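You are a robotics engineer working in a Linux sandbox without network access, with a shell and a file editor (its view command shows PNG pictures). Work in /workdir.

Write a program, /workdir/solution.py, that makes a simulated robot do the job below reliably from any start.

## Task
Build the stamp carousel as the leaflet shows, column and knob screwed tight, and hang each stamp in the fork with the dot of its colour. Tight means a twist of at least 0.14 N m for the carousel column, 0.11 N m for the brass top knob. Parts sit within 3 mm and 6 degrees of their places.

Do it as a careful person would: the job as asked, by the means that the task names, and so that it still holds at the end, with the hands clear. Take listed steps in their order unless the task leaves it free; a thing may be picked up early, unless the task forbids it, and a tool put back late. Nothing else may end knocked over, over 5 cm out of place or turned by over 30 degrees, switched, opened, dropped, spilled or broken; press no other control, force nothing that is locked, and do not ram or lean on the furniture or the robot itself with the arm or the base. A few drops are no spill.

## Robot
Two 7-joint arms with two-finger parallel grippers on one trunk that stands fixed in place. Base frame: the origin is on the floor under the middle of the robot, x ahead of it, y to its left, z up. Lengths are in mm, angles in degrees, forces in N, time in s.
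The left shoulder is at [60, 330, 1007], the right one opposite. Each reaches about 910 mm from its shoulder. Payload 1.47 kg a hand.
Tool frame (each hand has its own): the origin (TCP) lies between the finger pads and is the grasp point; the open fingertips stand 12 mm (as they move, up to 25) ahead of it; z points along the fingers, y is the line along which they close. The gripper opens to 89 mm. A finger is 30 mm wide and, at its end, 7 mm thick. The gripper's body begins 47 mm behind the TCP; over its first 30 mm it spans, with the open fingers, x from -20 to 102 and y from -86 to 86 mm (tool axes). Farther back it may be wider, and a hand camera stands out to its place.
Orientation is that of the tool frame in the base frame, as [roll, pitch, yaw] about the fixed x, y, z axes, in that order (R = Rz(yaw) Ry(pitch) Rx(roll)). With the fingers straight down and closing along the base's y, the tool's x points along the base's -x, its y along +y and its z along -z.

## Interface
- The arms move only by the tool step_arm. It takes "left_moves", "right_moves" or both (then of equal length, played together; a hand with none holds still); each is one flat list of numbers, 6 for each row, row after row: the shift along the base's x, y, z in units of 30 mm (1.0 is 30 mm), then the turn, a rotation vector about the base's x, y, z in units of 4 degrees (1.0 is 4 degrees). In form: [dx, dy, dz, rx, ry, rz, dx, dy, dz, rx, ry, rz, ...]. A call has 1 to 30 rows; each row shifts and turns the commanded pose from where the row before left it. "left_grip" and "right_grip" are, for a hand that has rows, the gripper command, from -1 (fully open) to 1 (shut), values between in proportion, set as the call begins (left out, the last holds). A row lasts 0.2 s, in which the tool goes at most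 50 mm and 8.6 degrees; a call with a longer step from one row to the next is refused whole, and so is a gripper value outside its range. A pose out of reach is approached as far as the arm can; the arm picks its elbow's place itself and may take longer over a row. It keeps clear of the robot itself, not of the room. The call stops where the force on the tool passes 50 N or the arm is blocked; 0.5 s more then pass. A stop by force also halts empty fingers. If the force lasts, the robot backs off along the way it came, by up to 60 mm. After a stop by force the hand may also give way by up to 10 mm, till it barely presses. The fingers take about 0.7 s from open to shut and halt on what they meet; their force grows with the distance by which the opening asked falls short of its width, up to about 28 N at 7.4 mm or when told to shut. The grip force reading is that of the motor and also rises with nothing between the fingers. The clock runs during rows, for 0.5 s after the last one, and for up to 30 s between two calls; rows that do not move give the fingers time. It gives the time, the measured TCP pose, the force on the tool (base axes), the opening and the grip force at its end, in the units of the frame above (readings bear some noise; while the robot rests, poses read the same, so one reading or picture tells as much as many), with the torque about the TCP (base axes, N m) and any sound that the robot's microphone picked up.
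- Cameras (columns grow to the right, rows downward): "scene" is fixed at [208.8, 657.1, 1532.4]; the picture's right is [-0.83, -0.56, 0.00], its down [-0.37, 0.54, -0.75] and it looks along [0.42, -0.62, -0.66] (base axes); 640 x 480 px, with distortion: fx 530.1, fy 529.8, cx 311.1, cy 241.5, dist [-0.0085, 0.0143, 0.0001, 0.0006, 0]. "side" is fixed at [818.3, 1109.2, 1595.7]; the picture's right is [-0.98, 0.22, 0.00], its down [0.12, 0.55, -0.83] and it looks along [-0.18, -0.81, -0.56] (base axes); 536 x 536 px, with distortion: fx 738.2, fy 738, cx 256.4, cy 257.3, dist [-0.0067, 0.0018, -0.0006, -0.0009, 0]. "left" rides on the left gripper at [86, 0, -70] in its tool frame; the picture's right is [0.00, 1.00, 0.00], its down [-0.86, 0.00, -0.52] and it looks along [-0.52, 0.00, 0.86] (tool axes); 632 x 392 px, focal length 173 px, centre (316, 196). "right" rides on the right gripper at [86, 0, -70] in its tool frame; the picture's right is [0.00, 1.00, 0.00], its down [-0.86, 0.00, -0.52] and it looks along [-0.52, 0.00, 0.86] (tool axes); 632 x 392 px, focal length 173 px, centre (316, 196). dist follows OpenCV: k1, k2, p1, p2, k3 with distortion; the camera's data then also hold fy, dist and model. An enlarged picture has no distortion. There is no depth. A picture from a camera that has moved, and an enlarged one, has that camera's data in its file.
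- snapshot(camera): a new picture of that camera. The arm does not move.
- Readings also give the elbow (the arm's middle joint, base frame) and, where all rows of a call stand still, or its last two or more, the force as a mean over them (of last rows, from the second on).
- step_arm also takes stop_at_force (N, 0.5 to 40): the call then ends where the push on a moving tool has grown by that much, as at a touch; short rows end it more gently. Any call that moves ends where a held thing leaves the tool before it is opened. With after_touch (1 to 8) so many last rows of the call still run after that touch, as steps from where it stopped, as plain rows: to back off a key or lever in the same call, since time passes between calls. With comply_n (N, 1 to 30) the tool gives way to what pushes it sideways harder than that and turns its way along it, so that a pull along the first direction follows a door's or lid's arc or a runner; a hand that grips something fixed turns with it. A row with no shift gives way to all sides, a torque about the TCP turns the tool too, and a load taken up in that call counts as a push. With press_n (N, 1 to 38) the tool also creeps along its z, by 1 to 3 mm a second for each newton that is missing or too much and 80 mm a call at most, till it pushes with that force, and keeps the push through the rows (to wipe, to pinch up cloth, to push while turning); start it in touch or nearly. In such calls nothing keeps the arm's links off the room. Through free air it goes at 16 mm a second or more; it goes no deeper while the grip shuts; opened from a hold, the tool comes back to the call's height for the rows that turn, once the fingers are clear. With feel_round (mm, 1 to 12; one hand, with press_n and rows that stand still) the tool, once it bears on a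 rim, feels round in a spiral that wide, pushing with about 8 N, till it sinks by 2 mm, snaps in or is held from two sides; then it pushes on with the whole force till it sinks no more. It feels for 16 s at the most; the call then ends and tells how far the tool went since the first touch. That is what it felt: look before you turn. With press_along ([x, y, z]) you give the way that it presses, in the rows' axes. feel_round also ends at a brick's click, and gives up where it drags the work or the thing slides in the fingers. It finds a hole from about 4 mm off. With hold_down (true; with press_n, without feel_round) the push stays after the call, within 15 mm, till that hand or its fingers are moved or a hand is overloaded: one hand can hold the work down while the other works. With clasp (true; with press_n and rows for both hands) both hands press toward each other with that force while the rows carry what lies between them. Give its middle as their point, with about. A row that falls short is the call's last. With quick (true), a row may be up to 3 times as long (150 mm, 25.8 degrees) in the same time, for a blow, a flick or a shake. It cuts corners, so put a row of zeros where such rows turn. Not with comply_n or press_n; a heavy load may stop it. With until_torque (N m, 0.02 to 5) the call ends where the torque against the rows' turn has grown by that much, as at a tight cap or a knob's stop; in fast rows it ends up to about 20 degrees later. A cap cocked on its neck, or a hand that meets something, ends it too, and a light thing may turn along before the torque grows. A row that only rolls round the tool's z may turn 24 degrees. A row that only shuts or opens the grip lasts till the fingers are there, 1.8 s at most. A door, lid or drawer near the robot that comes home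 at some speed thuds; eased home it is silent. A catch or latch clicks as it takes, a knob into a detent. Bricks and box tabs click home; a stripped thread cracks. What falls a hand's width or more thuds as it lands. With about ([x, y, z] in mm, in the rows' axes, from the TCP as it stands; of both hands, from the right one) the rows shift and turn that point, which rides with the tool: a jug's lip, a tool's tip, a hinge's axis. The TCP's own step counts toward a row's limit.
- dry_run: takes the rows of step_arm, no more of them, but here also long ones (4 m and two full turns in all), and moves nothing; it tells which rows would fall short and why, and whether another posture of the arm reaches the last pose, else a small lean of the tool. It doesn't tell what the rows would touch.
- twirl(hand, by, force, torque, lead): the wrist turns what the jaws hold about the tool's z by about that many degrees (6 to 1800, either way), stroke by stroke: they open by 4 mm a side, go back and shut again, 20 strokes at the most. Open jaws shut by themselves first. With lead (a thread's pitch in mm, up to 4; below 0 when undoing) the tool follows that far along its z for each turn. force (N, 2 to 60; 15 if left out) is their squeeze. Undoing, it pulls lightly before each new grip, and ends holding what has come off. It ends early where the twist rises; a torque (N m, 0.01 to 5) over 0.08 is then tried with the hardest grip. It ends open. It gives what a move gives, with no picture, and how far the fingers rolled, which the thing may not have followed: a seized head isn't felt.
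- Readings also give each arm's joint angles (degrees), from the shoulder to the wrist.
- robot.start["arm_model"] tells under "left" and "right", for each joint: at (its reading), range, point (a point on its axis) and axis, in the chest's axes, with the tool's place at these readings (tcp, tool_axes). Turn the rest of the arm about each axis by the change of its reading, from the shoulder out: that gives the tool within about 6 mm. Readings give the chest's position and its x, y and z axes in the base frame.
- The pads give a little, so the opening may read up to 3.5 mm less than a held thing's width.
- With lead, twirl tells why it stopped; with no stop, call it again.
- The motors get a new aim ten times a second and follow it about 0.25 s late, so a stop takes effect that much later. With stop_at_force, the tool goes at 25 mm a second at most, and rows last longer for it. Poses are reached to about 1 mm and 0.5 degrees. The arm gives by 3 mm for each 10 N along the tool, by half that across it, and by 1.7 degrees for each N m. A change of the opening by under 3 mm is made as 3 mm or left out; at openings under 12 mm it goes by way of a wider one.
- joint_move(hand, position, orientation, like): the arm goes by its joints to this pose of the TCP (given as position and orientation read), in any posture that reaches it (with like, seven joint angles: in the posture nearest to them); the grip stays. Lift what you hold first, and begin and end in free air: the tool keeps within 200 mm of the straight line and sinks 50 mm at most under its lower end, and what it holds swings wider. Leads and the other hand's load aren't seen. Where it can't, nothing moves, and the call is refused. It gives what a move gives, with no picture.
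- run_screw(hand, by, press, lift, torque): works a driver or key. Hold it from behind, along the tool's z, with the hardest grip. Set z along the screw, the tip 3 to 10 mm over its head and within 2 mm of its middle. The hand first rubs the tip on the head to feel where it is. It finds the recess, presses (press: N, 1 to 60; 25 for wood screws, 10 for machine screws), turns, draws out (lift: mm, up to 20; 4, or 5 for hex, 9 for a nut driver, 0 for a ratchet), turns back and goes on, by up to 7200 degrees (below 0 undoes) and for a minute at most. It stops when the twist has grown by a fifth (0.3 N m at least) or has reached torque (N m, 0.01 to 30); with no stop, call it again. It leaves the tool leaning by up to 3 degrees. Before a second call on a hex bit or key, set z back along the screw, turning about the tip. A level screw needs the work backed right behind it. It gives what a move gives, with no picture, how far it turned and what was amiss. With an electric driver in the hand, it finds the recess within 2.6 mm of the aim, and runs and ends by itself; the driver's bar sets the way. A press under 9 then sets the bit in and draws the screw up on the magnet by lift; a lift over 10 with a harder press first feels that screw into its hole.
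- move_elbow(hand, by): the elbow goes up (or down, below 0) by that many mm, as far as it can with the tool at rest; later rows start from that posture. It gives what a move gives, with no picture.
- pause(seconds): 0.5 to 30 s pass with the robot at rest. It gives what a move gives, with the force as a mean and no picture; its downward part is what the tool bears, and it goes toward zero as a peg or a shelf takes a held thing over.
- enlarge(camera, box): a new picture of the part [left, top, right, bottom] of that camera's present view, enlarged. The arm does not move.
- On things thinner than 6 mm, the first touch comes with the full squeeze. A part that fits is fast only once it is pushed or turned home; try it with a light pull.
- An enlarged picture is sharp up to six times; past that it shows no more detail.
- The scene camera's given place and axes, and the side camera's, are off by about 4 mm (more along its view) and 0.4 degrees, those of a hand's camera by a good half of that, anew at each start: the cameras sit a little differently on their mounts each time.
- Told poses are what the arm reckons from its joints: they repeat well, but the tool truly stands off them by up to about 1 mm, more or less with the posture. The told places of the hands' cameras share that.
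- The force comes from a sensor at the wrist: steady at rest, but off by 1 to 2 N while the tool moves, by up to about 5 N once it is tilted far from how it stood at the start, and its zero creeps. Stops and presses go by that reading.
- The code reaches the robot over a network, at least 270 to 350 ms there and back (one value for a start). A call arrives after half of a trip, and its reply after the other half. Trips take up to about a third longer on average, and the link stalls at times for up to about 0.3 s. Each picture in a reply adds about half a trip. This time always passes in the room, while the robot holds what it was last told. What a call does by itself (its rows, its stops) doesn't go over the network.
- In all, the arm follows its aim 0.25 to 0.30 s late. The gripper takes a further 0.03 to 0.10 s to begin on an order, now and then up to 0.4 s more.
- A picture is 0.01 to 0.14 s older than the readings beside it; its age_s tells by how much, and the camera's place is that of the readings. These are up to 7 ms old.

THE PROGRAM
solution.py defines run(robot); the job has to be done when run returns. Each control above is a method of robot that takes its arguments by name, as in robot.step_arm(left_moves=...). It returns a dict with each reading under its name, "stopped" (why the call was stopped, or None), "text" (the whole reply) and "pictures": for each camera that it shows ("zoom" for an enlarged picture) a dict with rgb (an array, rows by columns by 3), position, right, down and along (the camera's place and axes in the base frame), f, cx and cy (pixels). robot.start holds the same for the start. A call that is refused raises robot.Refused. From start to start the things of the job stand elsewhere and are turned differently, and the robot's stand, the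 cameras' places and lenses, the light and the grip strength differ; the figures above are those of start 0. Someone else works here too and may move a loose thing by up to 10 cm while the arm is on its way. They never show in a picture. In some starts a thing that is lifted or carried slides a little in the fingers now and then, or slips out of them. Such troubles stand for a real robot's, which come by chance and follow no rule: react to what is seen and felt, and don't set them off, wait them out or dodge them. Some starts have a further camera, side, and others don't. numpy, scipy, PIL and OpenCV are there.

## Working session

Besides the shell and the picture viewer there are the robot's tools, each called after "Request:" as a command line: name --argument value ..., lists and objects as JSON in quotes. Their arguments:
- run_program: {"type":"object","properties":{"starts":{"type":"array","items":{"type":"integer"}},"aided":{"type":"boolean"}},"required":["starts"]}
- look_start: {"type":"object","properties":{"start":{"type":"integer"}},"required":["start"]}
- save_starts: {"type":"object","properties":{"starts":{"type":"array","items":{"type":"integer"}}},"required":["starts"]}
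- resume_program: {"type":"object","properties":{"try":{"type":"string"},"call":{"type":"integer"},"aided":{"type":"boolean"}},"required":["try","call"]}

Start 0 reads:
time: 0.0
left_position: [374.7, 116.1, 1074.3]
left_orientation: [-179.8, 0.3, -179.6]
left_force: [0.0, 0.0, 0.0]
left_wrist_torque: [0.0, 0.0, 0.0]
left_width: 88.8
left_finger_force: 0.0
left_joint angles: [39.8, -19.4, -4.6, 118.8, -1.6, 80.2, -143.9]
left_elbow: [26.0, 364.1, 1301.1]
right_position: [429.4, -173.9, 1053.5]
right_orientation: [-179.9, 0.1, 179.9]
right_force: [0.0, 0.0, 0.0]
right_wrist_torque: [0.0, 0.0, 0.0]
right_width: 88.8
right_finger_force: 0.1
right_joint angles: [84.0, -26.1, -49.7, 117.7, -20.0, 80.4, -139.0]
right_elbow: [89.9, -432.0, 1285.0]
chest position: [0.1, 0.2, 1007.1]
chest axes: [[1.0, 0.0, 0.0], [0.0, 1.0, 0.0], [0.0, 0.0, 1.0]]
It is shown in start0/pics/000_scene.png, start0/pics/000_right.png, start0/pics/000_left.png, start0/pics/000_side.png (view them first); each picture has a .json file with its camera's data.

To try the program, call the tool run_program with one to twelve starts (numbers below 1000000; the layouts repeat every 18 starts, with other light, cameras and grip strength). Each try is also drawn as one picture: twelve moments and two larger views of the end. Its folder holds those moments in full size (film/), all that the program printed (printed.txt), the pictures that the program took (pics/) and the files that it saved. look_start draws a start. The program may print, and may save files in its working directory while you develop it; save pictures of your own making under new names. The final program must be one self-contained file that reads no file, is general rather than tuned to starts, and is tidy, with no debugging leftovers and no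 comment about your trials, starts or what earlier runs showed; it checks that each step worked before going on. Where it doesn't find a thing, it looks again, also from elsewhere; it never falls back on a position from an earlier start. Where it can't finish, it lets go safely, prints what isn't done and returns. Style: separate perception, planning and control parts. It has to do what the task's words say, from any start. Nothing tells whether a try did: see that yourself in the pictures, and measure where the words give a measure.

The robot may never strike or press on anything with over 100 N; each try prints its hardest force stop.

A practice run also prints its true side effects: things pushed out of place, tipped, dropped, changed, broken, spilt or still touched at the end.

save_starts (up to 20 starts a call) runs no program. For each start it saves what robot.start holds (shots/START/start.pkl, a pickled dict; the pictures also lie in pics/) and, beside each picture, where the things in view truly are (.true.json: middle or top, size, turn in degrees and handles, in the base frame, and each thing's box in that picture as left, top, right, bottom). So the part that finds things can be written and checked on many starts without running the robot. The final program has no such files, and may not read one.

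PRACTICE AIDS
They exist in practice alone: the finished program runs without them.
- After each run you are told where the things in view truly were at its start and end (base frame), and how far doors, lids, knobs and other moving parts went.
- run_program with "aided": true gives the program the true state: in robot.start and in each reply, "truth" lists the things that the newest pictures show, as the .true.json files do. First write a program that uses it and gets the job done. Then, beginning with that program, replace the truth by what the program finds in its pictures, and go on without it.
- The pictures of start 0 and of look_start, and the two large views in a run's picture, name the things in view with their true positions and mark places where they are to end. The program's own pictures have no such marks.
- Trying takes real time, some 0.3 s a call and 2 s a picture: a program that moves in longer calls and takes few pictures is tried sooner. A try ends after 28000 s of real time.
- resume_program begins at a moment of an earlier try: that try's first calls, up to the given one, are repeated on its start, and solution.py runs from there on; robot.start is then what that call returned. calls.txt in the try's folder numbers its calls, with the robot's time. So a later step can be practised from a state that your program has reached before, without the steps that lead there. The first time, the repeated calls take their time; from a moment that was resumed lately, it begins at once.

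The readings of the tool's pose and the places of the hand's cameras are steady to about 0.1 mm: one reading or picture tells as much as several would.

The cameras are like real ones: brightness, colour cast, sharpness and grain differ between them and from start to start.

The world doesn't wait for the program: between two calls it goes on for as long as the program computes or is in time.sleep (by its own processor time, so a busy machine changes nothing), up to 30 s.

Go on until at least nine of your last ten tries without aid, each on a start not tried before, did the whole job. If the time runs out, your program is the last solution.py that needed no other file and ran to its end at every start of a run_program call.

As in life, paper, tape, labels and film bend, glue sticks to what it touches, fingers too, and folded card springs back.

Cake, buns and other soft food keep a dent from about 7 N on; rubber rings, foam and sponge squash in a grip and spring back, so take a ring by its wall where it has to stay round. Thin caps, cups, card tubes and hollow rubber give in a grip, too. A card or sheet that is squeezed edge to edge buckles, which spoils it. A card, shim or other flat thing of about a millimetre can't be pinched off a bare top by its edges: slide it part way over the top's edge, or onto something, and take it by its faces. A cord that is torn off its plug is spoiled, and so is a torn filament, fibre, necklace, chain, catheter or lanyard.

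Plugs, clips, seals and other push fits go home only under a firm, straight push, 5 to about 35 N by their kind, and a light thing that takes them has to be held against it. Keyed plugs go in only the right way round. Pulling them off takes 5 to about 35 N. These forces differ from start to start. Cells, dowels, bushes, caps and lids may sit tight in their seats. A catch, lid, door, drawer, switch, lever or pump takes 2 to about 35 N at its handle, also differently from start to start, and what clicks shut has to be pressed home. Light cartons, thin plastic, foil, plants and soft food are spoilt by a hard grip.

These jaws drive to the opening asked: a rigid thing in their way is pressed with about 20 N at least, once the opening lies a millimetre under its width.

```bash
cd /workdir; ls -laR . | head -50; cat start0/pics/*.json; nproc; free -g; python3 -V; pip list 2>/dev/null
```

```text
.:
total 16
drwxr-xr-x  4 agent agent 4096 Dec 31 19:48 .
drwxr-xr-x 22 root  root  4096 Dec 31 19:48 ..
drwxr-xr-x  2 agent agent 4096 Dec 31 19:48 pics
drwxr-xr-x  3 agent agent 4096 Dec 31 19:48 start0

./pics:
total 8
drwxr-xr-x 2 agent agent 4096 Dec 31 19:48 .
drwxr-xr-x 4 agent agent 4096 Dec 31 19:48 ..

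./start0:
total 12
drwxr-xr-x 3 agent agent 4096 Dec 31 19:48 .
drwxr-xr-x 4 agent agent 4096 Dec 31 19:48 ..
drwxr-xr-x 2 agent agent 4096 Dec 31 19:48 pics

./start0/pics:
total 1444
drwxr-xr-x 2 agent agent   4096 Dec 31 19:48 .
drwxr-xr-x 3 agent agent   4096 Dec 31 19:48 ..
-rw-r--r-- 1 agent agent    192 Jan  1  1970 000_left.json
-rw-r--r-- 1 agent agent 319471 Jan  1  1970 000_left.png
-rw-r--r-- 1 agent agent    195 Jan  1  1970 000_right.json
-rw-r--r-- 1 agent agent 339610 Jan  1  1970 000_right.png
-rw-r--r-- 1 agent agent    273 Jan  1  1970 000_scene.json
-rw-r--r-- 1 agent agent 377052 Jan  1  1970 000_scene.png
-rw-r--r-- 1 agent agent    276 Jan  1  1970 000_side.json
-rw-r--r-- 1 agent agent 413406 Jan  1  1970 000_side.png
{"position": [288.8, 115.8, 1144.2], "right": [-0.0077, 1.0, -0.0031], "down": [0.8535, 0.0082, 0.521], "along": [0.521, 0.0013, -0.8536], "f": 173.3, "cx": 316.0, "cy": 196.0, "age_s": 0.037}{"position": [343.8, -173.0, 1123.5], "right": [0.0007, 1.0, -0.0015], "down": [0.8551, 0.0002, 0.5184], "along": [0.5184, -0.0017, -0.8551], "f": 173.3, "cx": 316.0, "cy": 196.0, "age_s": 0.055}{"position": [208.8, 657.1, 1532.4], "right": [-0.8262, -0.5633, 0.0], "down": [-0.3707, 0.5437, -0.753], "along": [0.4242, -0.6222, -0.658], "f": 530.1, "cx": 311.1, "cy": 241.5, "fy": 529.8, "dist": [-0.0085, 0.0143, 0.0001, 0.0006, 0], "model": "radial", "age_s": 0.071}{"position": [818.3, 1109.2, 1595.7], "right": [-0.976, 0.2177, 0.0], "down": [0.1217, 0.5454, -0.8293], "along": [-0.1806, -0.8094, -0.5588], "f": 738.2, "cx": 256.4, "cy": 257.3, "fy": 738.0, "dist": [-0.0067, 0.0018, -0.0006, -0.0009, 0], "model": "radial", "age_s": 0.056}2
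               total        used        free      shared  buff/cache   available
Mem:               3           0           3           0           0           3
Swap:              0           0           0
Python 3.13.15
```

View /workdir/start0/pics/000_scene.png

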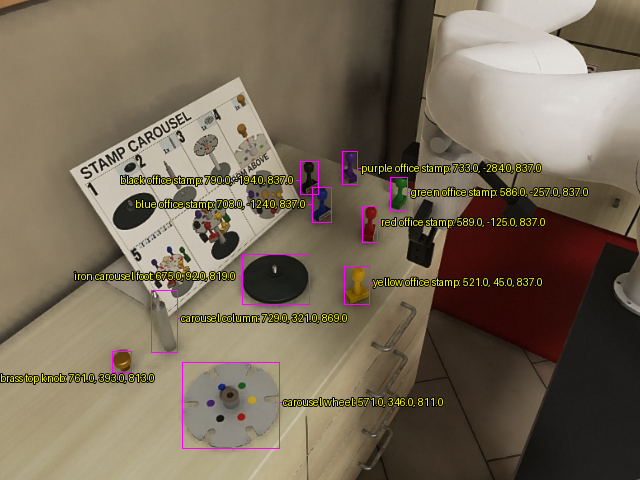

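View /workdir/start0/pics/000_side.png

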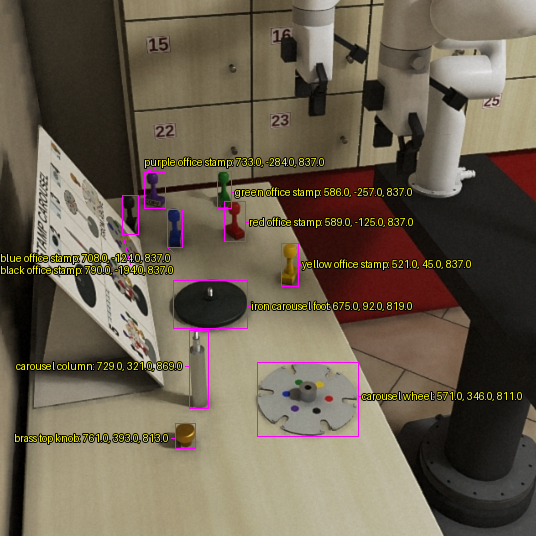

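View /workdir/start0/pics/000_left.png

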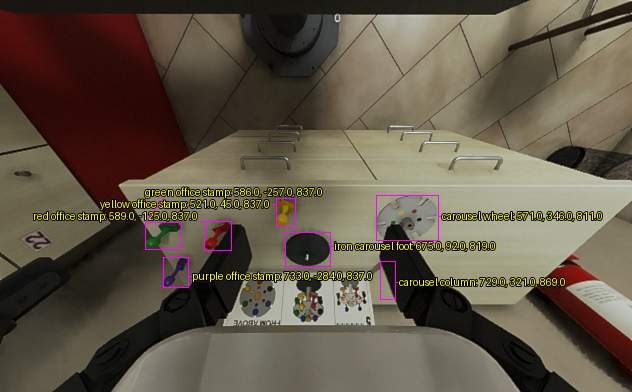

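View /workdir/start0/pics/000_right.png

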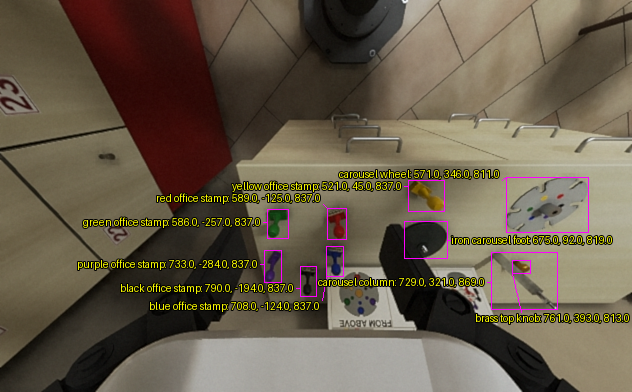

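Request:
save_starts --starts '[0,1,2,3,4,5,6,7,8,9,10,11,12,13,14,15,16,17]'

```text
shots/0: start.pkl, pics/000_scene.true.json, pics/000_right.true.json, pics/000_left.true.json, pics/000_side.true.json
shots/1: start.pkl, pics/000_scene.true.json, pics/000_right.true.json, pics/000_left.true.json, pics/000_side.true.json
shots/2: start.pkl, pics/000_scene.true.json, pics/000_right.true.json, pics/000_left.true.json, pics/000_side.true.json
shots/3: start.pkl, pics/000_scene.true.json, pics/000_right.true.json, pics/000_left.true.json, pics/000_side.true.json
shots/4: start.pkl, pics/000_scene.true.json, pics/000_right.true.json, pics/000_left.true.json, pics/000_side.true.json
shots/5: start.pkl, pics/000_scene.true.json, pics/000_right.true.json, pics/000_left.true.json, pics/000_side.true.json
shots/6: start.pkl, pics/000_scene.true.json, pics/000_right.true.json, pics/000_left.true.json, pics/000_side.true.json
shots/7: start.pkl, pics/000_scene.true.json, pics/000_right.true.json, pics/000_left.true.json, pics/000_side.true.json
shots/8: start.pkl, pics/000_scene.true.json, pics/000_right.true.json, pics/000_left.true.json, pics/000_side.true.json
shots/9: start.pkl, pics/000_scene.true.json, pics/000_right.true.json, pics/000_left.true.json, pics/000_side.true.json
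shots/10: start.pkl, pics/000_scene.true.json, pics/000_right.true.json, pics/000_left.true.json, pics/000_side.true.json
shots/11: start.pkl, pics/000_scene.true.json, pics/000_right.true.json, pics/000_left.true.json, pics/000_side.true.json
shots/12: start.pkl, pics/000_scene.true.json, pics/000_right.true.json, pics/000_left.true.json, pics/000_side.true.json
shots/13: start.pkl, pics/000_scene.true.json, pics/000_right.true.json, pics/000_left.true.json, pics/000_side.true.json
shots/14: start.pkl, pics/000_scene.true.json, pics/000_right.true.json, pics/000_left.true.json, pics/000_side.true.json
shots/15: start.pkl, pics/000_scene.true.json, pics/000_right.true.json, pics/000_left.true.json, pics/000_side.true.json
shots/16: start.pkl, pics/000_scene.true.json, pics/000_right.true.json, pics/000_left.true.json, pics/000_side.true.json
shots/17: start.pkl, pics/000_scene.true.json, pics/000_right.true.json, pics/000_left.true.json, pics/000_side.true.json
```

```bash
cd /workdir; ls -R shots/0; cat shots/0/pics/000_scene.true.json; python3 -c "
import pickle
d=pickle.load(open('shots/0/start.pkl','rb'))
for k,v in d.items():
    if k=='pictures':
        for c,p in v.items(): print(c,{a:(b if a!='rgb' else b.shape) for a,b in p.items()})
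    else: print(k,':',v)
"; python3 -c "
import cv2,scipy,numpy,PIL;print(cv2.__version__,scipy.__version__,numpy.__version__,PIL.__version__)
import matplotlib"
```

```text
shots/0:
pics
start.pkl

shots/0/pics:
000_left.json
000_left.png
000_left.true.json
000_right.json
000_right.png
000_right.true.json
000_scene.json
000_scene.png
000_scene.true.json
000_side.json
000_side.png
000_side.true.json
{"time_s": 0.0, "things": [{"name": "iron carousel foot", "centre": [675.0, 92.0, 819.0], "size": [128.0, 128.0, 38.0], "yaw": 159.0, "tilt": 0, "foot_top_z": [800.0, 838.0], "box": [242, 254, 309, 304]}, {"name": "carousel wheel", "centre": [571.0, 346.0, 811.0], "size": [150.0, 149.0, 21.0], "yaw": -111.0, "tilt": 0, "foot_top_z": [800.0, 821.0], "box": [182, 362, 279, 448]}, {"name": "red office stamp", "centre": [589.0, -125.0, 837.0], "size": [40.0, 24.0, 74.0], "yaw": -68.0, "tilt": 0, "foot_top_z": [800.0, 874.0], "box": [362, 206, 377, 242]}, {"name": "yellow office stamp", "centre": [521.0, 45.0, 837.0], "size": [40.0, 24.0, 74.0], "yaw": 61.0, "tilt": 0, "foot_top_z": [800.0, 874.0], "box": [344, 266, 369, 304]}, {"name": "green office stamp", "centre": [586.0, -257.0, 837.0], "size": [40.0, 24.0, 74.0], "yaw": 92.0, "tilt": 0, "foot_top_z": [800.0, 874.0], "box": [390, 177, 407, 210]}, {"name": "blue office stamp", "centre": [708.0, -124.0, 837.0], "size": [40.0, 24.0, 74.0], "yaw": -100.0, "tilt": 0, "foot_top_z": [800.0, 874.0], "box": [312, 187, 331, 222]}, {"name": "purple office stamp", "centre": [733.0, -284.0, 837.0], "size": [40.0, 24.0, 74.0], "yaw": 148.0, "tilt": 0, "foot_top_z": [800.0, 874.0], "box": [342, 151, 357, 184]}, {"name": "black office stamp", "centre": [790.0, -194.0, 837.0], "size": [40.0, 24.0, 74.0], "yaw": -102.0, "tilt": 0, "foot_top_z":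 [800.0, 874.0], "box": [300, 161, 318, 194]}, {"name": "carousel column", "centre": [729.0, 321.0, 869.0], "size": [22.0, 22.0, 139.0], "yaw": 5.0, "tilt": 0, "foot_top_z": [800.0, 939.0], "box": [151, 290, 177, 352]}, {"name": "brass top knob", "centre": [761.0, 393.0, 813.0], "size": [28.0, 28.0, 27.0], "yaw": 35.0, "tilt": 0, "foot_top_z": [800.0, 827.0], "box": [112, 351, 131, 372]}]}stopped : None
text : time: 0.0
left_position: [374.7, 116.1, 1074.3]
left_orientation: [-179.8, 0.3, -179.6]
left_force: [0.0, 0.0, 0.0]
left_wrist_torque: [0.0, 0.0, 0.0]
left_width: 88.8
left_finger_force: 0.0
left_joint angles: [39.8, -19.4, -4.6, 118.8, -1.6, 80.2, -143.9]
left_elbow: [26.0, 364.1, 1301.1]
right_position: [429.4, -173.9, 1053.5]
right_orientation: [-179.9, 0.1, 179.9]
right_force: [0.0, 0.0, 0.0]
right_wrist_torque: [0.0, 0.0, 0.0]
right_width: 88.8
right_finger_force: 0.1
right_joint angles: [84.0, -26.1, -49.7, 117.7, -20.0, 80.4, -139.0]
right_elbow: [89.9, -432.0, 1285.0]
chest position: [0.1, 0.2, 1007.1]
chest axes: [[1.0, 0.0, 0.0], [0.0, 1.0, 0.0], [0.0, 0.0, 1.0]]
time : 0.0
left_position : [374.7, 116.1, 1074.3]
left_orientation : [-179.8, 0.3, -179.6]
left_force : [0.0, 0.0, 0.0]
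left_wrist_torque : [0.0, 0.0, 0.0]
left_width : 88.8
left_finger_force : 0.0
left_joint angles : [39.8, -19.4, -4.6, 118.8, -1.6, 80.2, -143.9]
left_elbow : [26.0, 364.1, 1301.1]
right_position : [429.4, -173.9, 1053.5]
right_orientation : [-179.9, 0.1, 179.9]
right_force : [0.0, 0.0, 0.0]
right_wrist_torque : [0.0, 0.0, 0.0]
right_width : 88.8
right_finger_force : 0.1
right_joint angles : [84.0, -26.1, -49.7, 117.7, -20.0, 80.4, -139.0]
right_elbow : [89.9, -432.0, 1285.0]
chest position : [0.1, 0.2, 1007.1]
chest axes : [[1.0, 0.0, 0.0], [0.0, 1.0, 0.0], [0.0, 0.0, 1.0]]
scene {'position': array([ 208.8,  657.1, 1532.4]), 'right': array([-0.8262, -0.5633,  0.    ]), 'down': array([-0.3707,  0.5437, -0.753 ]), 'along': array([ 0.4242, -0.6222, -0.658 ]), 'f': 530.1, 'cx': 311.1, 'cy': 241.5, 'fy': 529.8, 'dist': array([-0.0085,  0.0143,  0.0001,  0.0006,  0.    ]), 'model': 'radial', 'age_s': 0.071, 'rgb': (480, 640, 3)}
right {'position': array([ 343.8, -173. , 1123.5]), 'right': array([ 7.0e-04,  1.0e+00, -1.5e-03]), 'down': array([8.551e-01, 2.000e-04, 5.184e-01]), 'along': array([ 0.5184, -0.0017, -0.8551]), 'f': 173.3, 'cx': 316.0, 'cy': 196.0, 'age_s': 0.055, 'rgb': (392, 632, 3)}
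left {'position': array([ 288.8,  115.8, 1144.2]), 'right': array([-0.0077,  1.    , -0.0031]), 'down': array([0.8535, 0.0082, 0.521 ]), 'along': array([ 0.521 ,  0.0013, -0.8536]), 'f': 173.3, 'cx': 316.0, 'cy': 196.0, 'age_s': 0.037, 'rgb': (392, 632, 3)}
side {'position': array([ 818.3, 1109.2, 1595.7]), 'right': array([-0.976 ,  0.2177,  0.    ]), 'down': array([ 0.1217,  0.5454, -0.8293]), 'along': array([-0.1806, -0.8094, -0.5588]), 'f': 738.2, 'cx': 256.4, 'cy': 257.3, 'fy': 738.0, 'dist': array([-0.0067,  0.0018, -0.0006, -0.0009,  0.    ]), 'model': 'radial', 'age_s': 0.056, 'rgb': (536, 536, 3)}
arm_model : {'left': {'at': [39.82, -19.37, -4.64, 118.8, -1.58, 80.21, -143.94], 'range': [[-175.0, 175.0], [-116.0, 118.0], [-175.0, 175.0], [-3.0, 181.0], [-175.0, 175.0], [-95.0, 178.0], [-175.0, 175.0]], 'point': [[60.0, 330.0, 0.0], [60.0, 330.0, 0.0], [-14.6, 392.2, 276.4], [26.0, 363.9, 293.8], [311.9, 161.0, 313.8], [311.9, 161.0, 313.8], [374.1, 116.4, 217.2]], 'axis': [[0.0, 0.0, -1.0], [0.6403, 0.7681, 0.0], [0.2547, -0.2124, -0.9434], [0.5796, 0.8144, -0.0268], [-0.801, 0.5755, 0.1647], [0.5835, 0.8121, 0.0004], [-0.0046, 0.0028, 1.0]], 'slides': [False, False, False, False, False, False, False], 'tcp': [374.8, 116.0, 67.4], 'tool_axes': [[-1.0, -0.0063, -0.0045], [-0.0063, 1.0, -0.0028], [0.0046, -0.0028, -1.0]]}, 'right': {'at': [84.03, -26.09, -49.69, 117.7, -19.97, 80.44, -139.04], 'range': [[-175.0, 175.0], [-116.0, 118.0], [-175.0, 175.0], [-3.0, 181.0], [-175.0, 175.0], [-95.0, 178.0], [-175.0, 175.0]], 'point': [[60.0, -330.0, 0.0], [60.0, -330.0, 0.0], [46.6, -458.1, 263.2], [89.6, -432.0, 278.1], [371.6, -223.2, 293.2], [371.6, -223.2, 293.2], [429.2, -173.6, 196.2]], 'axis': [[0.0, 0.0, 1.0], [-0.9946, 0.104, 0.0], [-0.0457, -0.4373, 0.8981], [-0.5721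, 0.7485, 0.3353], [0.7463, 0.6447, -0.1657], [-0.6539, 0.7566, -0.0016], [0.0013, -0.001, -1.0]], 'slides': [False, False, False, False, False, False, False], 'tcp': [429.4, -173.8, 46.4], 'tool_axes': [[-1.0, 0.0021, -0.0013], [0.0021, 1.0, -0.001], [0.0013, -0.001, -1.0]]}}
4.12.0 1.16.1 2.3.5 12.3.0Traceback (most recent call last):
  File "<string>", line 3, in <module>
    import matplotlib
ModuleNotFoundError: No module named 'matplotlib'
```

```bash
cd /workdir; mkdir -p tools view; cat > tools/lay.py <<'E'
import pickle,json,glob,sys
for s in range(18):
    d=pickle.load(open(f'shots/{s}/start.pkl','rb'))
    T={}
    for f in glob.glob(f'shots/{s}/pics/*.true.json'):
        for t in json.load(open(f))['things']: T[t['name']]=t
    print('==',s,list(d['pictures']),d['left_position'],d['right_position'],d['chest position'],d['pictures']['scene']['position'], d['pictures']['scene']['rgb'].shape,d['pictures']['left']['f'])
    for n in sorted(T): t=T[n]; print('   ',n,t['centre'],t['size'],t['yaw'],t['tilt'],t['foot_top_z'])
E
python3 tools/lay.py
```

```text
== 0 ['scene', 'right', 'left', 'side'] [374.7, 116.1, 1074.3] [429.4, -173.9, 1053.5] [0.1, 0.2, 1007.1] [ 208.8  657.1 1532.4] (480, 640, 3) 173.3
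    black office stamp [790.0, -194.0, 837.0] [40.0, 24.0, 74.0] -102.0 0 [800.0, 874.0]
    blue office stamp [708.0, -124.0, 837.0] [40.0, 24.0, 74.0] -100.0 0 [800.0, 874.0]
    brass top knob [761.0, 393.0, 813.0] [28.0, 28.0, 27.0] 35.0 0 [800.0, 827.0]
    carousel column [729.0, 321.0, 869.0] [22.0, 22.0, 139.0] 5.0 0 [800.0, 939.0]
    carousel wheel [571.0, 346.0, 811.0] [150.0, 149.0, 21.0] -111.0 0 [800.0, 821.0]
    green office stamp [586.0, -257.0, 837.0] [40.0, 24.0, 74.0] 92.0 0 [800.0, 874.0]
    iron carousel foot [675.0, 92.0, 819.0] [128.0, 128.0, 38.0] 159.0 0 [800.0, 838.0]
    purple office stamp [733.0, -284.0, 837.0] [40.0, 24.0, 74.0] 148.0 0 [800.0, 874.0]
    red office stamp [589.0, -125.0, 837.0] [40.0, 24.0, 74.0] -68.0 0 [800.0, 874.0]
    yellow office stamp [521.0, 45.0, 837.0] [40.0, 24.0, 74.0] 61.0 0 [800.0, 874.0]
== 1 ['scene', 'right', 'left', 'side'] [368.2, 133.9, 1135.8] [348.4, -178.3, 1129.5] [0.0, 0.0, 1007.1] [ 352.5 -393.3 1700.8] (480, 640, 3) 173.3
    black office stamp [475.0, -63.0, 837.0] [40.0, 24.0, 74.0] -99.0 0 [800.0, 874.0]
    blue office stamp [509.0, -265.0, 837.0] [40.0, 24.0, 74.0] -53.0 0 [800.0, 874.0]
    brass top knob [465.0, 159.0, 813.0] [28.0, 28.0, 27.0] -12.0 0 [800.0, 827.0]
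    carousel column [700.0, 287.0, 869.0] [22.0, 22.0, 139.0] -37.0 0 [800.0, 939.0]
    carousel wheel [544.0, 399.0, 811.0] [150.0, 149.0, 21.0] 3.0 0 [800.0, 821.0]
    green office stamp [654.0, -170.0, 837.0] [40.0, 24.0, 74.0] 91.0 0 [800.0, 874.0]
    iron carousel foot [564.0, 144.0, 819.0] [128.0, 128.0, 38.0] 4.0 0 [800.0, 838.0]
    purple office stamp [565.0, -79.0, 837.0] [40.0, 24.0, 74.0] -97.0 0 [800.0, 874.0]
    red office stamp [717.0, -266.0, 837.0] [40.0, 24.0, 74.0] -61.0 0 [800.0, 874.0]
    yellow office stamp [586.0, -14.0, 837.0] [40.0, 24.0, 74.0] -32.0 0 [800.0, 874.0]
== 2 ['scene', 'right', 'left', 'side'] [421.9, 500.5, 1055.2] [399.0, -354.7, 1043.9] [0.1, 0.1, 1006.9] [ -18.5  864.2 2339.6] (480, 640, 3) 173.3
    black office stamp [762.0, -408.0, 837.0] [40.0, 24.0, 74.0] 86.0 0 [800.0, 874.0]
    blue office stamp [556.0, -230.0, 837.0] [40.0, 24.0, 74.0] 102.0 0 [800.0, 874.0]
    brass top knob [695.0, 166.0, 813.0] [28.0, 28.0, 27.0] -161.0 0 [800.0, 827.0]
    carousel column [765.0, 55.0, 869.0] [22.0, 22.0, 139.0] -32.0 0 [800.0, 939.0]
    carousel wheel [645.0, 46.0, 811.0] [150.0, 149.0, 21.0] -97.0 0 [800.0, 821.0]
    green office stamp [728.0, -305.0, 837.0] [40.0, 24.0, 74.0] 15.0 0 [800.0, 874.0]
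    iron carousel foot [675.0, -134.0, 819.0] [128.0, 128.0, 38.0] 20.0 0 [800.0, 838.0]
    purple office stamp [609.0, -394.0, 837.0] [40.0, 24.0, 74.0] -97.0 0 [800.0, 874.0]
    red office stamp [700.0, -414.0, 837.0] [40.0, 24.0, 74.0] 88.0 0 [800.0, 874.0]
    yellow office stamp [656.0, -276.0, 837.0] [40.0, 24.0, 74.0] 103.0 0 [800.0, 874.0]
== 3 ['scene', 'right', 'left', 'side'] [432.3, 165.4, 1066.2] [352.3, -603.5, 1087.1] [-0.1, -0.0, 1007.0] [ 789.5  537.  1587.2] (480, 640, 3) 173.3
    black office stamp [639.0, -119.0, 837.0] [40.0, 24.0, 74.0] -118.0 0 [800.0, 874.0]
    blue office stamp [740.0, -239.0, 837.0] [40.0, 24.0, 74.0] 115.0 0 [800.0, 874.0]
    brass top knob [579.0, 311.0, 813.0] [28.0, 28.0, 27.0] -70.0 0 [800.0, 827.0]
    carousel column [675.0, 300.0, 869.0] [22.0, 22.0, 139.0] 31.0 0 [800.0, 939.0]
    carousel wheel [521.0, 196.0, 811.0] [150.0, 149.0, 21.0] -94.0 0 [800.0, 821.0]
    green office stamp [647.0, -271.0, 837.0] [40.0, 24.0, 74.0] -20.0 0 [800.0, 874.0]
    iron carousel foot [635.0, 9.0, 819.0] [128.0, 128.0, 38.0] -103.0 0 [800.0, 838.0]
    purple office stamp [469.0, 45.0, 837.0] [40.0, 24.0, 74.0] 125.0 0 [800.0, 874.0]
    red office stamp [501.0, -100.0, 837.0] [40.0, 24.0, 74.0] 30.0 0 [800.0, 874.0]
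    yellow office stamp [552.0, -230.0, 837.0] [40.0, 24.0, 74.0] -14.0 0 [800.0, 874.0]
== 4 ['scene', 'right', 'left', 'side'] [387.1, 252.7, 1097.8] [370.8, -125.5, 1134.2] [-0.0, 0.0, 1006.9] [ 765.9 -546.3 1497.8] (480, 640, 3) 173.3
    black office stamp [393.0, 113.0, 837.0] [40.0, 24.0, 74.0] 106.0 0 [800.0, 874.0]
    blue office stamp [725.0, -192.0, 837.0] [40.0, 24.0, 74.0] -54.0 0 [800.0, 874.0]
    brass top knob [624.0, 286.0, 813.0] [28.0, 28.0, 27.0] -22.0 0 [800.0, 827.0]
    carousel column [729.0, 373.0, 869.0] [22.0, 22.0, 139.0] -27.0 0 [800.0, 939.0]
    carousel wheel [470.0, 353.0, 811.0] [150.0, 149.0, 21.0] -1.0 0 [800.0, 821.0]
    green office stamp [436.0, -83.0, 837.0] [40.0, 24.0, 74.0] -120.0 0 [800.0, 874.0]
    iron carousel foot [518.0, 159.0, 819.0] [128.0, 128.0, 38.0] 121.0 0 [800.0, 838.0]
    purple office stamp [421.0, -213.0, 837.0] [40.0, 24.0, 74.0] 175.0 0 [800.0, 874.0]
    red office stamp [568.0, -129.0, 837.0] [40.0, 24.0, 74.0] 140.0 0 [800.0, 874.0]
    yellow office stamp [626.0, -33.0, 837.0] [40.0, 24.0, 74.0] -90.0 0 [800.0, 874.0]
== 5 ['scene', 'right', 'left', 'side'] [395.7, 549.9, 1148.3] [378.1, -266.3, 1095.1] [-0.1, -0.0, 1006.8] [ 119.2  538.  1714.5] (480, 640, 3) 173.3
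    black office stamp [539.0, -313.0, 837.0] [40.0, 24.0, 74.0] 58.0 0 [800.0, 874.0]
    blue office stamp [468.0, 69.0, 837.0] [40.0, 24.0, 74.0] 102.0 0 [800.0, 874.0]
    brass top knob [801.0, 284.0, 813.0] [28.0, 28.0, 27.0] 83.0 0 [800.0, 827.0]
    carousel column [683.0, 173.0, 869.0] [22.0, 22.0, 139.0] -14.0 0 [800.0, 939.0]
    carousel wheel [578.0, 172.0, 811.0] [150.0, 149.0, 21.0] 89.0 0 [800.0, 821.0]
    green office stamp [632.0, -342.0, 837.0] [40.0, 24.0, 74.0] -3.0 0 [800.0, 874.0]
    iron carousel foot [621.0, -10.0, 819.0] [128.0, 128.0, 38.0] -95.0 0 [800.0, 838.0]
    purple office stamp [523.0, -245.0, 837.0] [40.0, 24.0, 74.0] 137.0 0 [800.0, 874.0]
    red office stamp [561.0, -188.0, 837.0] [40.0, 24.0, 74.0] 28.0 0 [800.0, 874.0]
    yellow office stamp [652.0, -177.0, 837.0] [40.0, 24.0, 74.0] -145.0 0 [800.0, 874.0]
== 6 ['scene', 'right', 'left', 'side'] [427.5, 177.3, 1066.2] [339.2, -196.2, 1136.4] [-0.2, 0.1, 1007.0] [ 288.1 -588.9 1472.4] (480, 640, 3) 173.3
    black office stamp [528.0, -91.0, 837.0] [40.0, 24.0, 74.0] -120.0 0 [800.0, 874.0]
    blue office stamp [673.0, -262.0, 837.0] [40.0, 24.0, 74.0] -172.0 0 [800.0, 874.0]
    brass top knob [629.0, -96.0, 813.0] [28.0, 28.0, 27.0] -117.0 0 [800.0, 827.0]
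    carousel column [734.0, 259.0, 869.0] [22.0, 22.0, 139.0] 4.0 0 [800.0, 939.0]
    carousel wheel [604.0, 302.0, 811.0] [150.0, 149.0, 21.0] 163.0 0 [800.0, 821.0]
    green office stamp [704.0, -167.0, 837.0] [40.0, 24.0, 74.0] -118.0 0 [800.0, 874.0]
    iron carousel foot [625.0, 26.0, 819.0] [128.0, 128.0, 38.0] -94.0 0 [800.0, 838.0]
    purple office stamp [604.0, -242.0, 837.0] [40.0, 24.0, 74.0] 117.0 0 [800.0, 874.0]
    red office stamp [605.0, -168.0, 837.0] [40.0, 24.0, 74.0] -104.0 0 [800.0, 874.0]
    yellow office stamp [584.0, 162.0, 837.0] [40.0, 24.0, 74.0] -176.0 0 [800.0, 874.0]
== 7 ['scene', 'right', 'left', 'side'] [402.0, 229.7, 1083.7] [373.6, -117.5, 1108.9] [-0.1, -0.1, 1007.1] [ 766.1 -296.8 1666.5] (480, 640, 3) 173.3
    black office stamp [679.0, -76.0, 837.0] [40.0, 24.0, 74.0] -155.0 0 [800.0, 874.0]
    blue office stamp [503.0, 25.0, 837.0] [40.0, 24.0, 74.0] 75.0 0 [800.0, 874.0]
    brass top knob [627.0, -1.0, 813.0] [28.0, 28.0, 27.0] 131.0 0 [800.0, 827.0]
    carousel column [639.0, 351.0, 869.0] [22.0, 22.0, 139.0] -4.0 0 [800.0, 939.0]
    carousel wheel [482.0, 366.0, 811.0] [150.0, 149.0, 21.0] 135.0 0 [800.0, 821.0]
    green office stamp [496.0, -193.0, 837.0] [40.0, 24.0, 74.0] -129.0 0 [800.0, 874.0]
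    iron carousel foot [504.0, 158.0, 819.0] [128.0, 128.0, 38.0] 178.0 0 [800.0, 838.0]
    purple office stamp [549.0, -119.0, 837.0] [40.0, 24.0, 74.0] 152.0 0 [800.0, 874.0]
    red office stamp [609.0, -173.0, 837.0] [40.0, 24.0, 74.0] -96.0 0 [800.0, 874.0]
    stamp carousel leaflet [770.0, 186.0, 933.0] [420.0, 193.0, 265.0] -89.0 0 [800.0, 1065.0]
    yellow office stamp [431.0, -73.0, 837.0] [40.0, 24.0, 74.0] -159.0 0 [800.0, 874.0]
== 8 ['scene', 'right', 'left', 'side'] [422.9, 187.8, 1077.7] [340.9, -192.6, 1125.9] [-0.1, -0.1, 1006.9] [ 535.5  716.9 1498.6] (480, 640, 3) 173.3
    black office stamp [564.0, -180.0, 837.0] [40.0, 24.0, 74.0] -38.0 0 [800.0, 874.0]
    blue office stamp [543.0, -33.0, 837.0] [40.0, 24.0, 74.0] 73.0 0 [800.0, 874.0]
    brass top knob [714.0, 275.0, 813.0] [28.0, 28.0, 27.0] -41.0 0 [800.0, 827.0]
    carousel column [693.0, 168.0, 869.0] [22.0, 22.0, 139.0] 24.0 0 [800.0, 939.0]
    carousel wheel [569.0, 287.0, 811.0] [150.0, 149.0, 21.0] 85.0 0 [800.0, 821.0]
    green office stamp [577.0, -253.0, 837.0] [40.0, 24.0, 74.0] 170.0 0 [800.0, 874.0]
    iron carousel foot [524.0, 93.0, 819.0] [128.0, 128.0, 38.0] -77.0 0 [800.0, 838.0]
    purple office stamp [673.0, -90.0, 837.0] [40.0, 24.0, 74.0] -166.0 0 [800.0, 874.0]
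    red office stamp [486.0, -77.0, 837.0] [40.0, 24.0, 74.0] 170.0 0 [800.0, 874.0]
    yellow office stamp [702.0, -259.0, 837.0] [40.0, 24.0, 74.0] -145.0 0 [800.0, 874.0]
== 9 ['scene', 'right', 'left', 'side'] [386.9, 58.7, 1086.9] [313.9, -234.4, 1147.3] [0.0, -0.0, 1007.0] [ 157.1 -724.  1497.7] (480, 640, 3) 173.3
    black office stamp [520.0, -393.0, 837.0] [40.0, 24.0, 74.0] -169.0 0 [800.0, 874.0]
    blue office stamp [639.0, -73.0, 837.0] [40.0, 24.0, 74.0] 178.0 0 [800.0, 874.0]
    brass top knob [740.0, 229.0, 813.0] [28.0, 28.0, 27.0] 106.0 0 [800.0, 827.0]
    carousel column [686.0, 193.0, 869.0] [22.0, 22.0, 139.0] 11.0 0 [800.0, 939.0]
    carousel wheel [547.0, 148.0, 811.0] [150.0, 149.0, 21.0] 121.0 0 [800.0, 821.0]
    green office stamp [624.0, -272.0, 837.0] [40.0, 24.0, 74.0] -4.0 0 [800.0, 874.0]
    iron carousel foot [523.0, -110.0, 819.0] [128.0, 128.0, 38.0] -173.0 0 [800.0, 838.0]
    purple office stamp [494.0, -257.0, 837.0] [40.0, 24.0, 74.0] 130.0 0 [800.0, 874.0]
    red office stamp [571.0, -336.0, 837.0] [40.0, 24.0, 74.0] 77.0 0 [800.0, 874.0]
    yellow office stamp [684.0, -329.0, 837.0] [40.0, 24.0, 74.0] -120.0 0 [800.0, 874.0]
== 10 ['scene', 'right', 'left', 'side'] [376.9, 105.4, 1071.5] [390.4, -247.2, 1072.4] [0.0, 0.0, 1007.1] [ 708.5  390.5 1645.9] (480, 640, 3) 173.3
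    black office stamp [485.0, -347.0, 837.0] [40.0, 24.0, 74.0] -173.0 0 [800.0, 874.0]
    blue office stamp [626.0, -161.0, 837.0] [40.0, 24.0, 74.0] 117.0 0 [800.0, 874.0]
    brass top knob [431.0, 150.0, 813.0] [28.0, 28.0, 27.0] 175.0 0 [800.0, 827.0]
    carousel column [683.0, 208.0, 869.0] [22.0, 22.0, 139.0] -4.0 0 [800.0, 939.0]
    carousel wheel [561.0, 170.0, 811.0] [150.0, 149.0, 21.0] -84.0 0 [800.0, 821.0]
    green office stamp [578.0, -224.0, 837.0] [40.0, 24.0, 74.0] 81.0 0 [800.0, 874.0]
    iron carousel foot [525.0, -22.0, 819.0] [128.0, 128.0, 38.0] -9.0 0 [800.0, 838.0]
    purple office stamp [544.0, -160.0, 837.0] [40.0, 24.0, 74.0] 2.0 0 [800.0, 874.0]
    red office stamp [496.0, -234.0, 837.0] [40.0, 24.0, 74.0] -22.0 0 [800.0, 874.0]
    yellow office stamp [749.0, -276.0, 837.0] [40.0, 24.0, 74.0] -66.0 0 [800.0, 874.0]
== 11 ['scene', 'right', 'left', 'side'] [374.8, 113.7, 1107.9] [329.0, -625.9, 1060.9] [-0.0, -0.1, 1007.0] [ 392.   475.5 1665.8] (480, 640, 3) 173.3
    black office stamp [654.0, -347.0, 837.0] [40.0, 24.0, 74.0] -3.0 0 [800.0, 874.0]
    blue office stamp [480.0, -86.0, 837.0] [40.0, 24.0, 74.0] -90.0 0 [800.0, 874.0]
    brass top knob [680.0, 105.0, 813.0] [28.0, 28.0, 27.0] -24.0 0 [800.0, 827.0]
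    carousel column [805.0, 199.0, 869.0] [22.0, 22.0, 139.0] 3.0 0 [800.0, 939.0]
    carousel wheel [548.0, 190.0, 811.0] [150.0, 149.0, 21.0] 8.0 0 [800.0, 821.0]
    green office stamp [527.0, -220.0, 837.0] [40.0, 24.0, 74.0] 71.0 0 [800.0, 874.0]
    iron carousel foot [587.0, 6.0, 819.0] [128.0, 128.0, 38.0] -1.0 0 [800.0, 838.0]
    purple office stamp [604.0, -97.0, 837.0] [40.0, 24.0, 74.0] 47.0 0 [800.0, 874.0]
    red office stamp [603.0, -205.0, 837.0] [40.0, 24.0, 74.0] -86.0 0 [800.0, 874.0]
    yellow office stamp [595.0, -365.0, 837.0] [40.0, 24.0, 74.0] 53.0 0 [800.0, 874.0]
== 12 ['scene', 'right', 'left', 'side'] [372.8, 118.8, 1101.9] [327.5, -216.0, 1126.8] [-0.1, -0.1, 1007.1] [ 130.2  653.9 1463.6] (480, 640, 3) 173.3
    black office stamp [498.0, -162.0, 837.0] [40.0, 24.0, 74.0] -68.0 0 [800.0, 874.0]
    blue office stamp [648.0, -75.0, 837.0] [40.0, 24.0, 74.0] 93.0 0 [800.0, 874.0]
    brass top knob [663.0, 242.0, 813.0] [28.0, 28.0, 27.0] -155.0 0 [800.0, 827.0]
    carousel column [701.0, 349.0, 869.0] [22.0, 22.0, 139.0] -31.0 0 [800.0, 939.0]
    carousel wheel [510.0, 283.0, 811.0] [150.0, 149.0, 21.0] -143.0 0 [800.0, 821.0]
    green office stamp [503.0, -244.0, 837.0] [40.0, 24.0, 74.0] -156.0 0 [800.0, 874.0]
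    iron carousel foot [537.0, -24.0, 819.0] [128.0, 128.0, 38.0] 79.0 0 [800.0, 838.0]
    purple office stamp [611.0, -147.0, 837.0] [40.0, 24.0, 74.0] 147.0 0 [800.0, 874.0]
    red office stamp [672.0, -211.0, 837.0] [40.0, 24.0, 74.0] 78.0 0 [800.0, 874.0]
    yellow office stamp [538.0, 122.0, 837.0] [40.0, 24.0, 74.0] -37.0 0 [800.0, 874.0]
== 13 ['scene', 'right', 'left', 'side'] [363.4, 145.6, 1148.7] [359.1, -155.3, 1146.2] [0.0, 0.1, 1006.9] [ 178.5  626.9 1510.6] (480, 640, 3) 173.3
    black office stamp [862.0, -207.0, 837.0] [40.0, 24.0, 74.0] 95.0 0 [800.0, 874.0]
    blue office stamp [520.0, -109.0, 837.0] [40.0, 24.0, 74.0] 48.0 0 [800.0, 874.0]
    brass top knob [748.0, 393.0, 813.0] [28.0, 28.0, 27.0] 144.0 0 [800.0, 827.0]
    carousel column [695.0, 301.0, 869.0] [22.0, 22.0, 139.0] 9.0 0 [800.0, 939.0]
    carousel wheel [557.0, 358.0, 811.0] [150.0, 149.0, 21.0] -157.0 0 [800.0, 821.0]
    green office stamp [655.0, -165.0, 837.0] [40.0, 24.0, 74.0] -105.0 0 [800.0, 874.0]
    iron carousel foot [622.0, 132.0, 819.0] [128.0, 128.0, 38.0] 83.0 0 [800.0, 838.0]
    purple office stamp [596.0, -69.0, 837.0] [40.0, 24.0, 74.0] -172.0 0 [800.0, 874.0]
    red office stamp [642.0, -281.0, 837.0] [40.0, 24.0, 74.0] -118.0 0 [800.0, 874.0]
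    yellow office stamp [676.0, -28.0, 837.0] [40.0, 24.0, 74.0] 90.0 0 [800.0, 874.0]
== 14 ['scene', 'right', 'left', 'side'] [388.5, 559.1, 1110.9] [437.7, -321.6, 1057.6] [-0.0, 0.1, 1006.9] [ 395.6 -592.4 1606.8] (480, 640, 3) 173.3
    black office stamp [684.0, -245.0, 837.0] [40.0, 24.0, 74.0] 80.0 0 [800.0, 874.0]
    blue office stamp [519.0, -164.0, 837.0] [40.0, 24.0, 74.0] -39.0 0 [800.0, 874.0]
    brass top knob [812.0, 247.0, 813.0] [28.0, 28.0, 27.0] -9.0 0 [800.0, 827.0]
    carousel column [736.0, 179.0, 869.0] [22.0, 22.0, 139.0] -29.0 0 [800.0, 939.0]
    carousel wheel [576.0, 217.0, 811.0] [150.0, 149.0, 21.0] -20.0 0 [800.0, 821.0]
    green office stamp [656.0, -320.0, 837.0] [40.0, 24.0, 74.0] 68.0 0 [800.0, 874.0]
    iron carousel foot [623.0, -37.0, 819.0] [128.0, 128.0, 38.0] 50.0 0 [800.0, 838.0]
    purple office stamp [704.0, -167.0, 837.0] [40.0, 24.0, 74.0] 64.0 0 [800.0, 874.0]
    red office stamp [579.0, -173.0, 837.0] [40.0, 24.0, 74.0] -168.0 0 [800.0, 874.0]
    yellow office stamp [580.0, -275.0, 837.0] [40.0, 24.0, 74.0] -42.0 0 [800.0, 874.0]
== 15 ['scene', 'right', 'left', 'side'] [392.2, 554.1, 1072.0] [306.9, -645.5, 1136.4] [0.1, -0.0, 1006.9] [  37.6 -864.3 2084.9] (480, 640, 3) 173.3
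    black office stamp [511.0, -245.0, 837.0] [40.0, 24.0, 74.0] 74.0 0 [800.0, 874.0]
    blue office stamp [688.0, -137.0, 837.0] [40.0, 24.0, 74.0] 114.0 0 [800.0, 874.0]
    brass top knob [735.0, 178.0, 813.0] [28.0, 28.0, 27.0] 115.0 0 [800.0, 827.0]
    carousel column [731.0, 237.0, 869.0] [22.0, 22.0, 139.0] -12.0 0 [800.0, 939.0]
    carousel wheel [600.0, 239.0, 811.0] [150.0, 149.0, 21.0] -102.0 0 [800.0, 821.0]
    green office stamp [797.0, -360.0, 837.0] [40.0, 24.0, 74.0] 129.0 0 [800.0, 874.0]
    iron carousel foot [636.0, 35.0, 819.0] [128.0, 128.0, 38.0] -118.0 0 [800.0, 838.0]
    purple office stamp [623.0, -296.0, 837.0] [40.0, 24.0, 74.0] -150.0 0 [800.0, 874.0]
    red office stamp [697.0, -302.0, 837.0] [40.0, 24.0, 74.0] 118.0 0 [800.0, 874.0]
    yellow office stamp [612.0, -160.0, 837.0] [40.0, 24.0, 74.0] 122.0 0 [800.0, 874.0]
== 16 ['scene', 'right', 'left', 'side'] [477.8, 120.4, 1054.1] [311.3, -642.2, 1131.1] [0.0, -0.1, 1007.1] [ 188.4 -675.1 1766.5] (480, 640, 3) 173.3
    black office stamp [575.0, -365.0, 837.0] [40.0, 24.0, 74.0] -17.0 0 [800.0, 874.0]
    blue office stamp [693.0, -325.0, 837.0] [40.0, 24.0, 74.0] 100.0 0 [800.0, 874.0]
    brass top knob [489.0, -64.0, 813.0] [28.0, 28.0, 27.0] -94.0 0 [800.0, 827.0]
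    carousel column [730.0, 196.0, 869.0] [22.0, 22.0, 139.0] -11.0 0 [800.0, 939.0]
    carousel wheel [554.0, 178.0, 811.0] [150.0, 149.0, 21.0] 53.0 0 [800.0, 821.0]
    green office stamp [599.0, 29.0, 837.0] [40.0, 24.0, 74.0] -132.0 0 [800.0, 874.0]
    iron carousel foot [632.0, -96.0, 819.0] [128.0, 128.0, 38.0] -90.0 0 [800.0, 838.0]
    purple office stamp [566.0, -251.0, 837.0] [40.0, 24.0, 74.0] 100.0 0 [800.0, 874.0]
    red office stamp [470.0, -305.0, 837.0] [40.0, 24.0, 74.0] -179.0 0 [800.0, 874.0]
    stamp carousel leaflet [820.0, -58.0, 933.0] [420.0, 193.0, 265.0] -93.0 0 [800.0, 1065.0]
    yellow office stamp [517.0, -123.0, 837.0] [40.0, 24.0, 74.0] -60.0 0 [800.0, 874.0]
== 17 ['scene', 'right', 'left', 'side'] [357.5, 157.8, 1118.6] [420.0, -195.6, 1073.6] [0.0, 0.0, 1007.1] [ 857.9  724.  1522.3] (480, 640, 3) 173.3
    black office stamp [560.0, -49.0, 837.0] [40.0, 24.0, 74.0] -5.0 0 [800.0, 874.0]
    blue office stamp [543.0, 39.0, 837.0] [40.0, 24.0, 74.0] 62.0 0 [800.0, 874.0]
    brass top knob [690.0, -28.0, 813.0] [28.0, 28.0, 27.0] -148.0 0 [800.0, 827.0]
    carousel column [742.0, 352.0, 869.0] [22.0, 22.0, 139.0] -19.0 0 [800.0, 939.0]
    carousel wheel [595.0, 364.0, 811.0] [150.0, 149.0, 21.0] -50.0 0 [800.0, 821.0]
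    green office stamp [633.0, -167.0, 837.0] [40.0, 24.0, 74.0] 99.0 0 [800.0, 874.0]
    iron carousel foot [660.0, 102.0, 819.0] [128.0, 128.0, 38.0] -95.0 0 [800.0, 838.0]
    purple office stamp [670.0, -254.0, 837.0] [40.0, 24.0, 74.0] 163.0 0 [800.0, 874.0]
    red office stamp [523.0, -99.0, 837.0] [40.0, 24.0, 74.0] -32.0 0 [800.0, 874.0]
    yellow office stamp [635.0, -80.0, 837.0] [40.0, 24.0, 74.0] -180.0 0 [800.0, 874.0]
```

```bash
cd /workdir; python3 -c "
import cv2,numpy as np
for k in range(3):
    ims=[cv2.resize(cv2.imread(f'shots/{s}/pics/000_scene.png'),(640,480)) for s in range(k*6,k*6+6)]
    cv2.imwrite(f'view/scenes{k}.png',np.vstack([np.hstack(ims[:3]),np.hstack(ims[3:])]))
"
```

```text
(no output)
```

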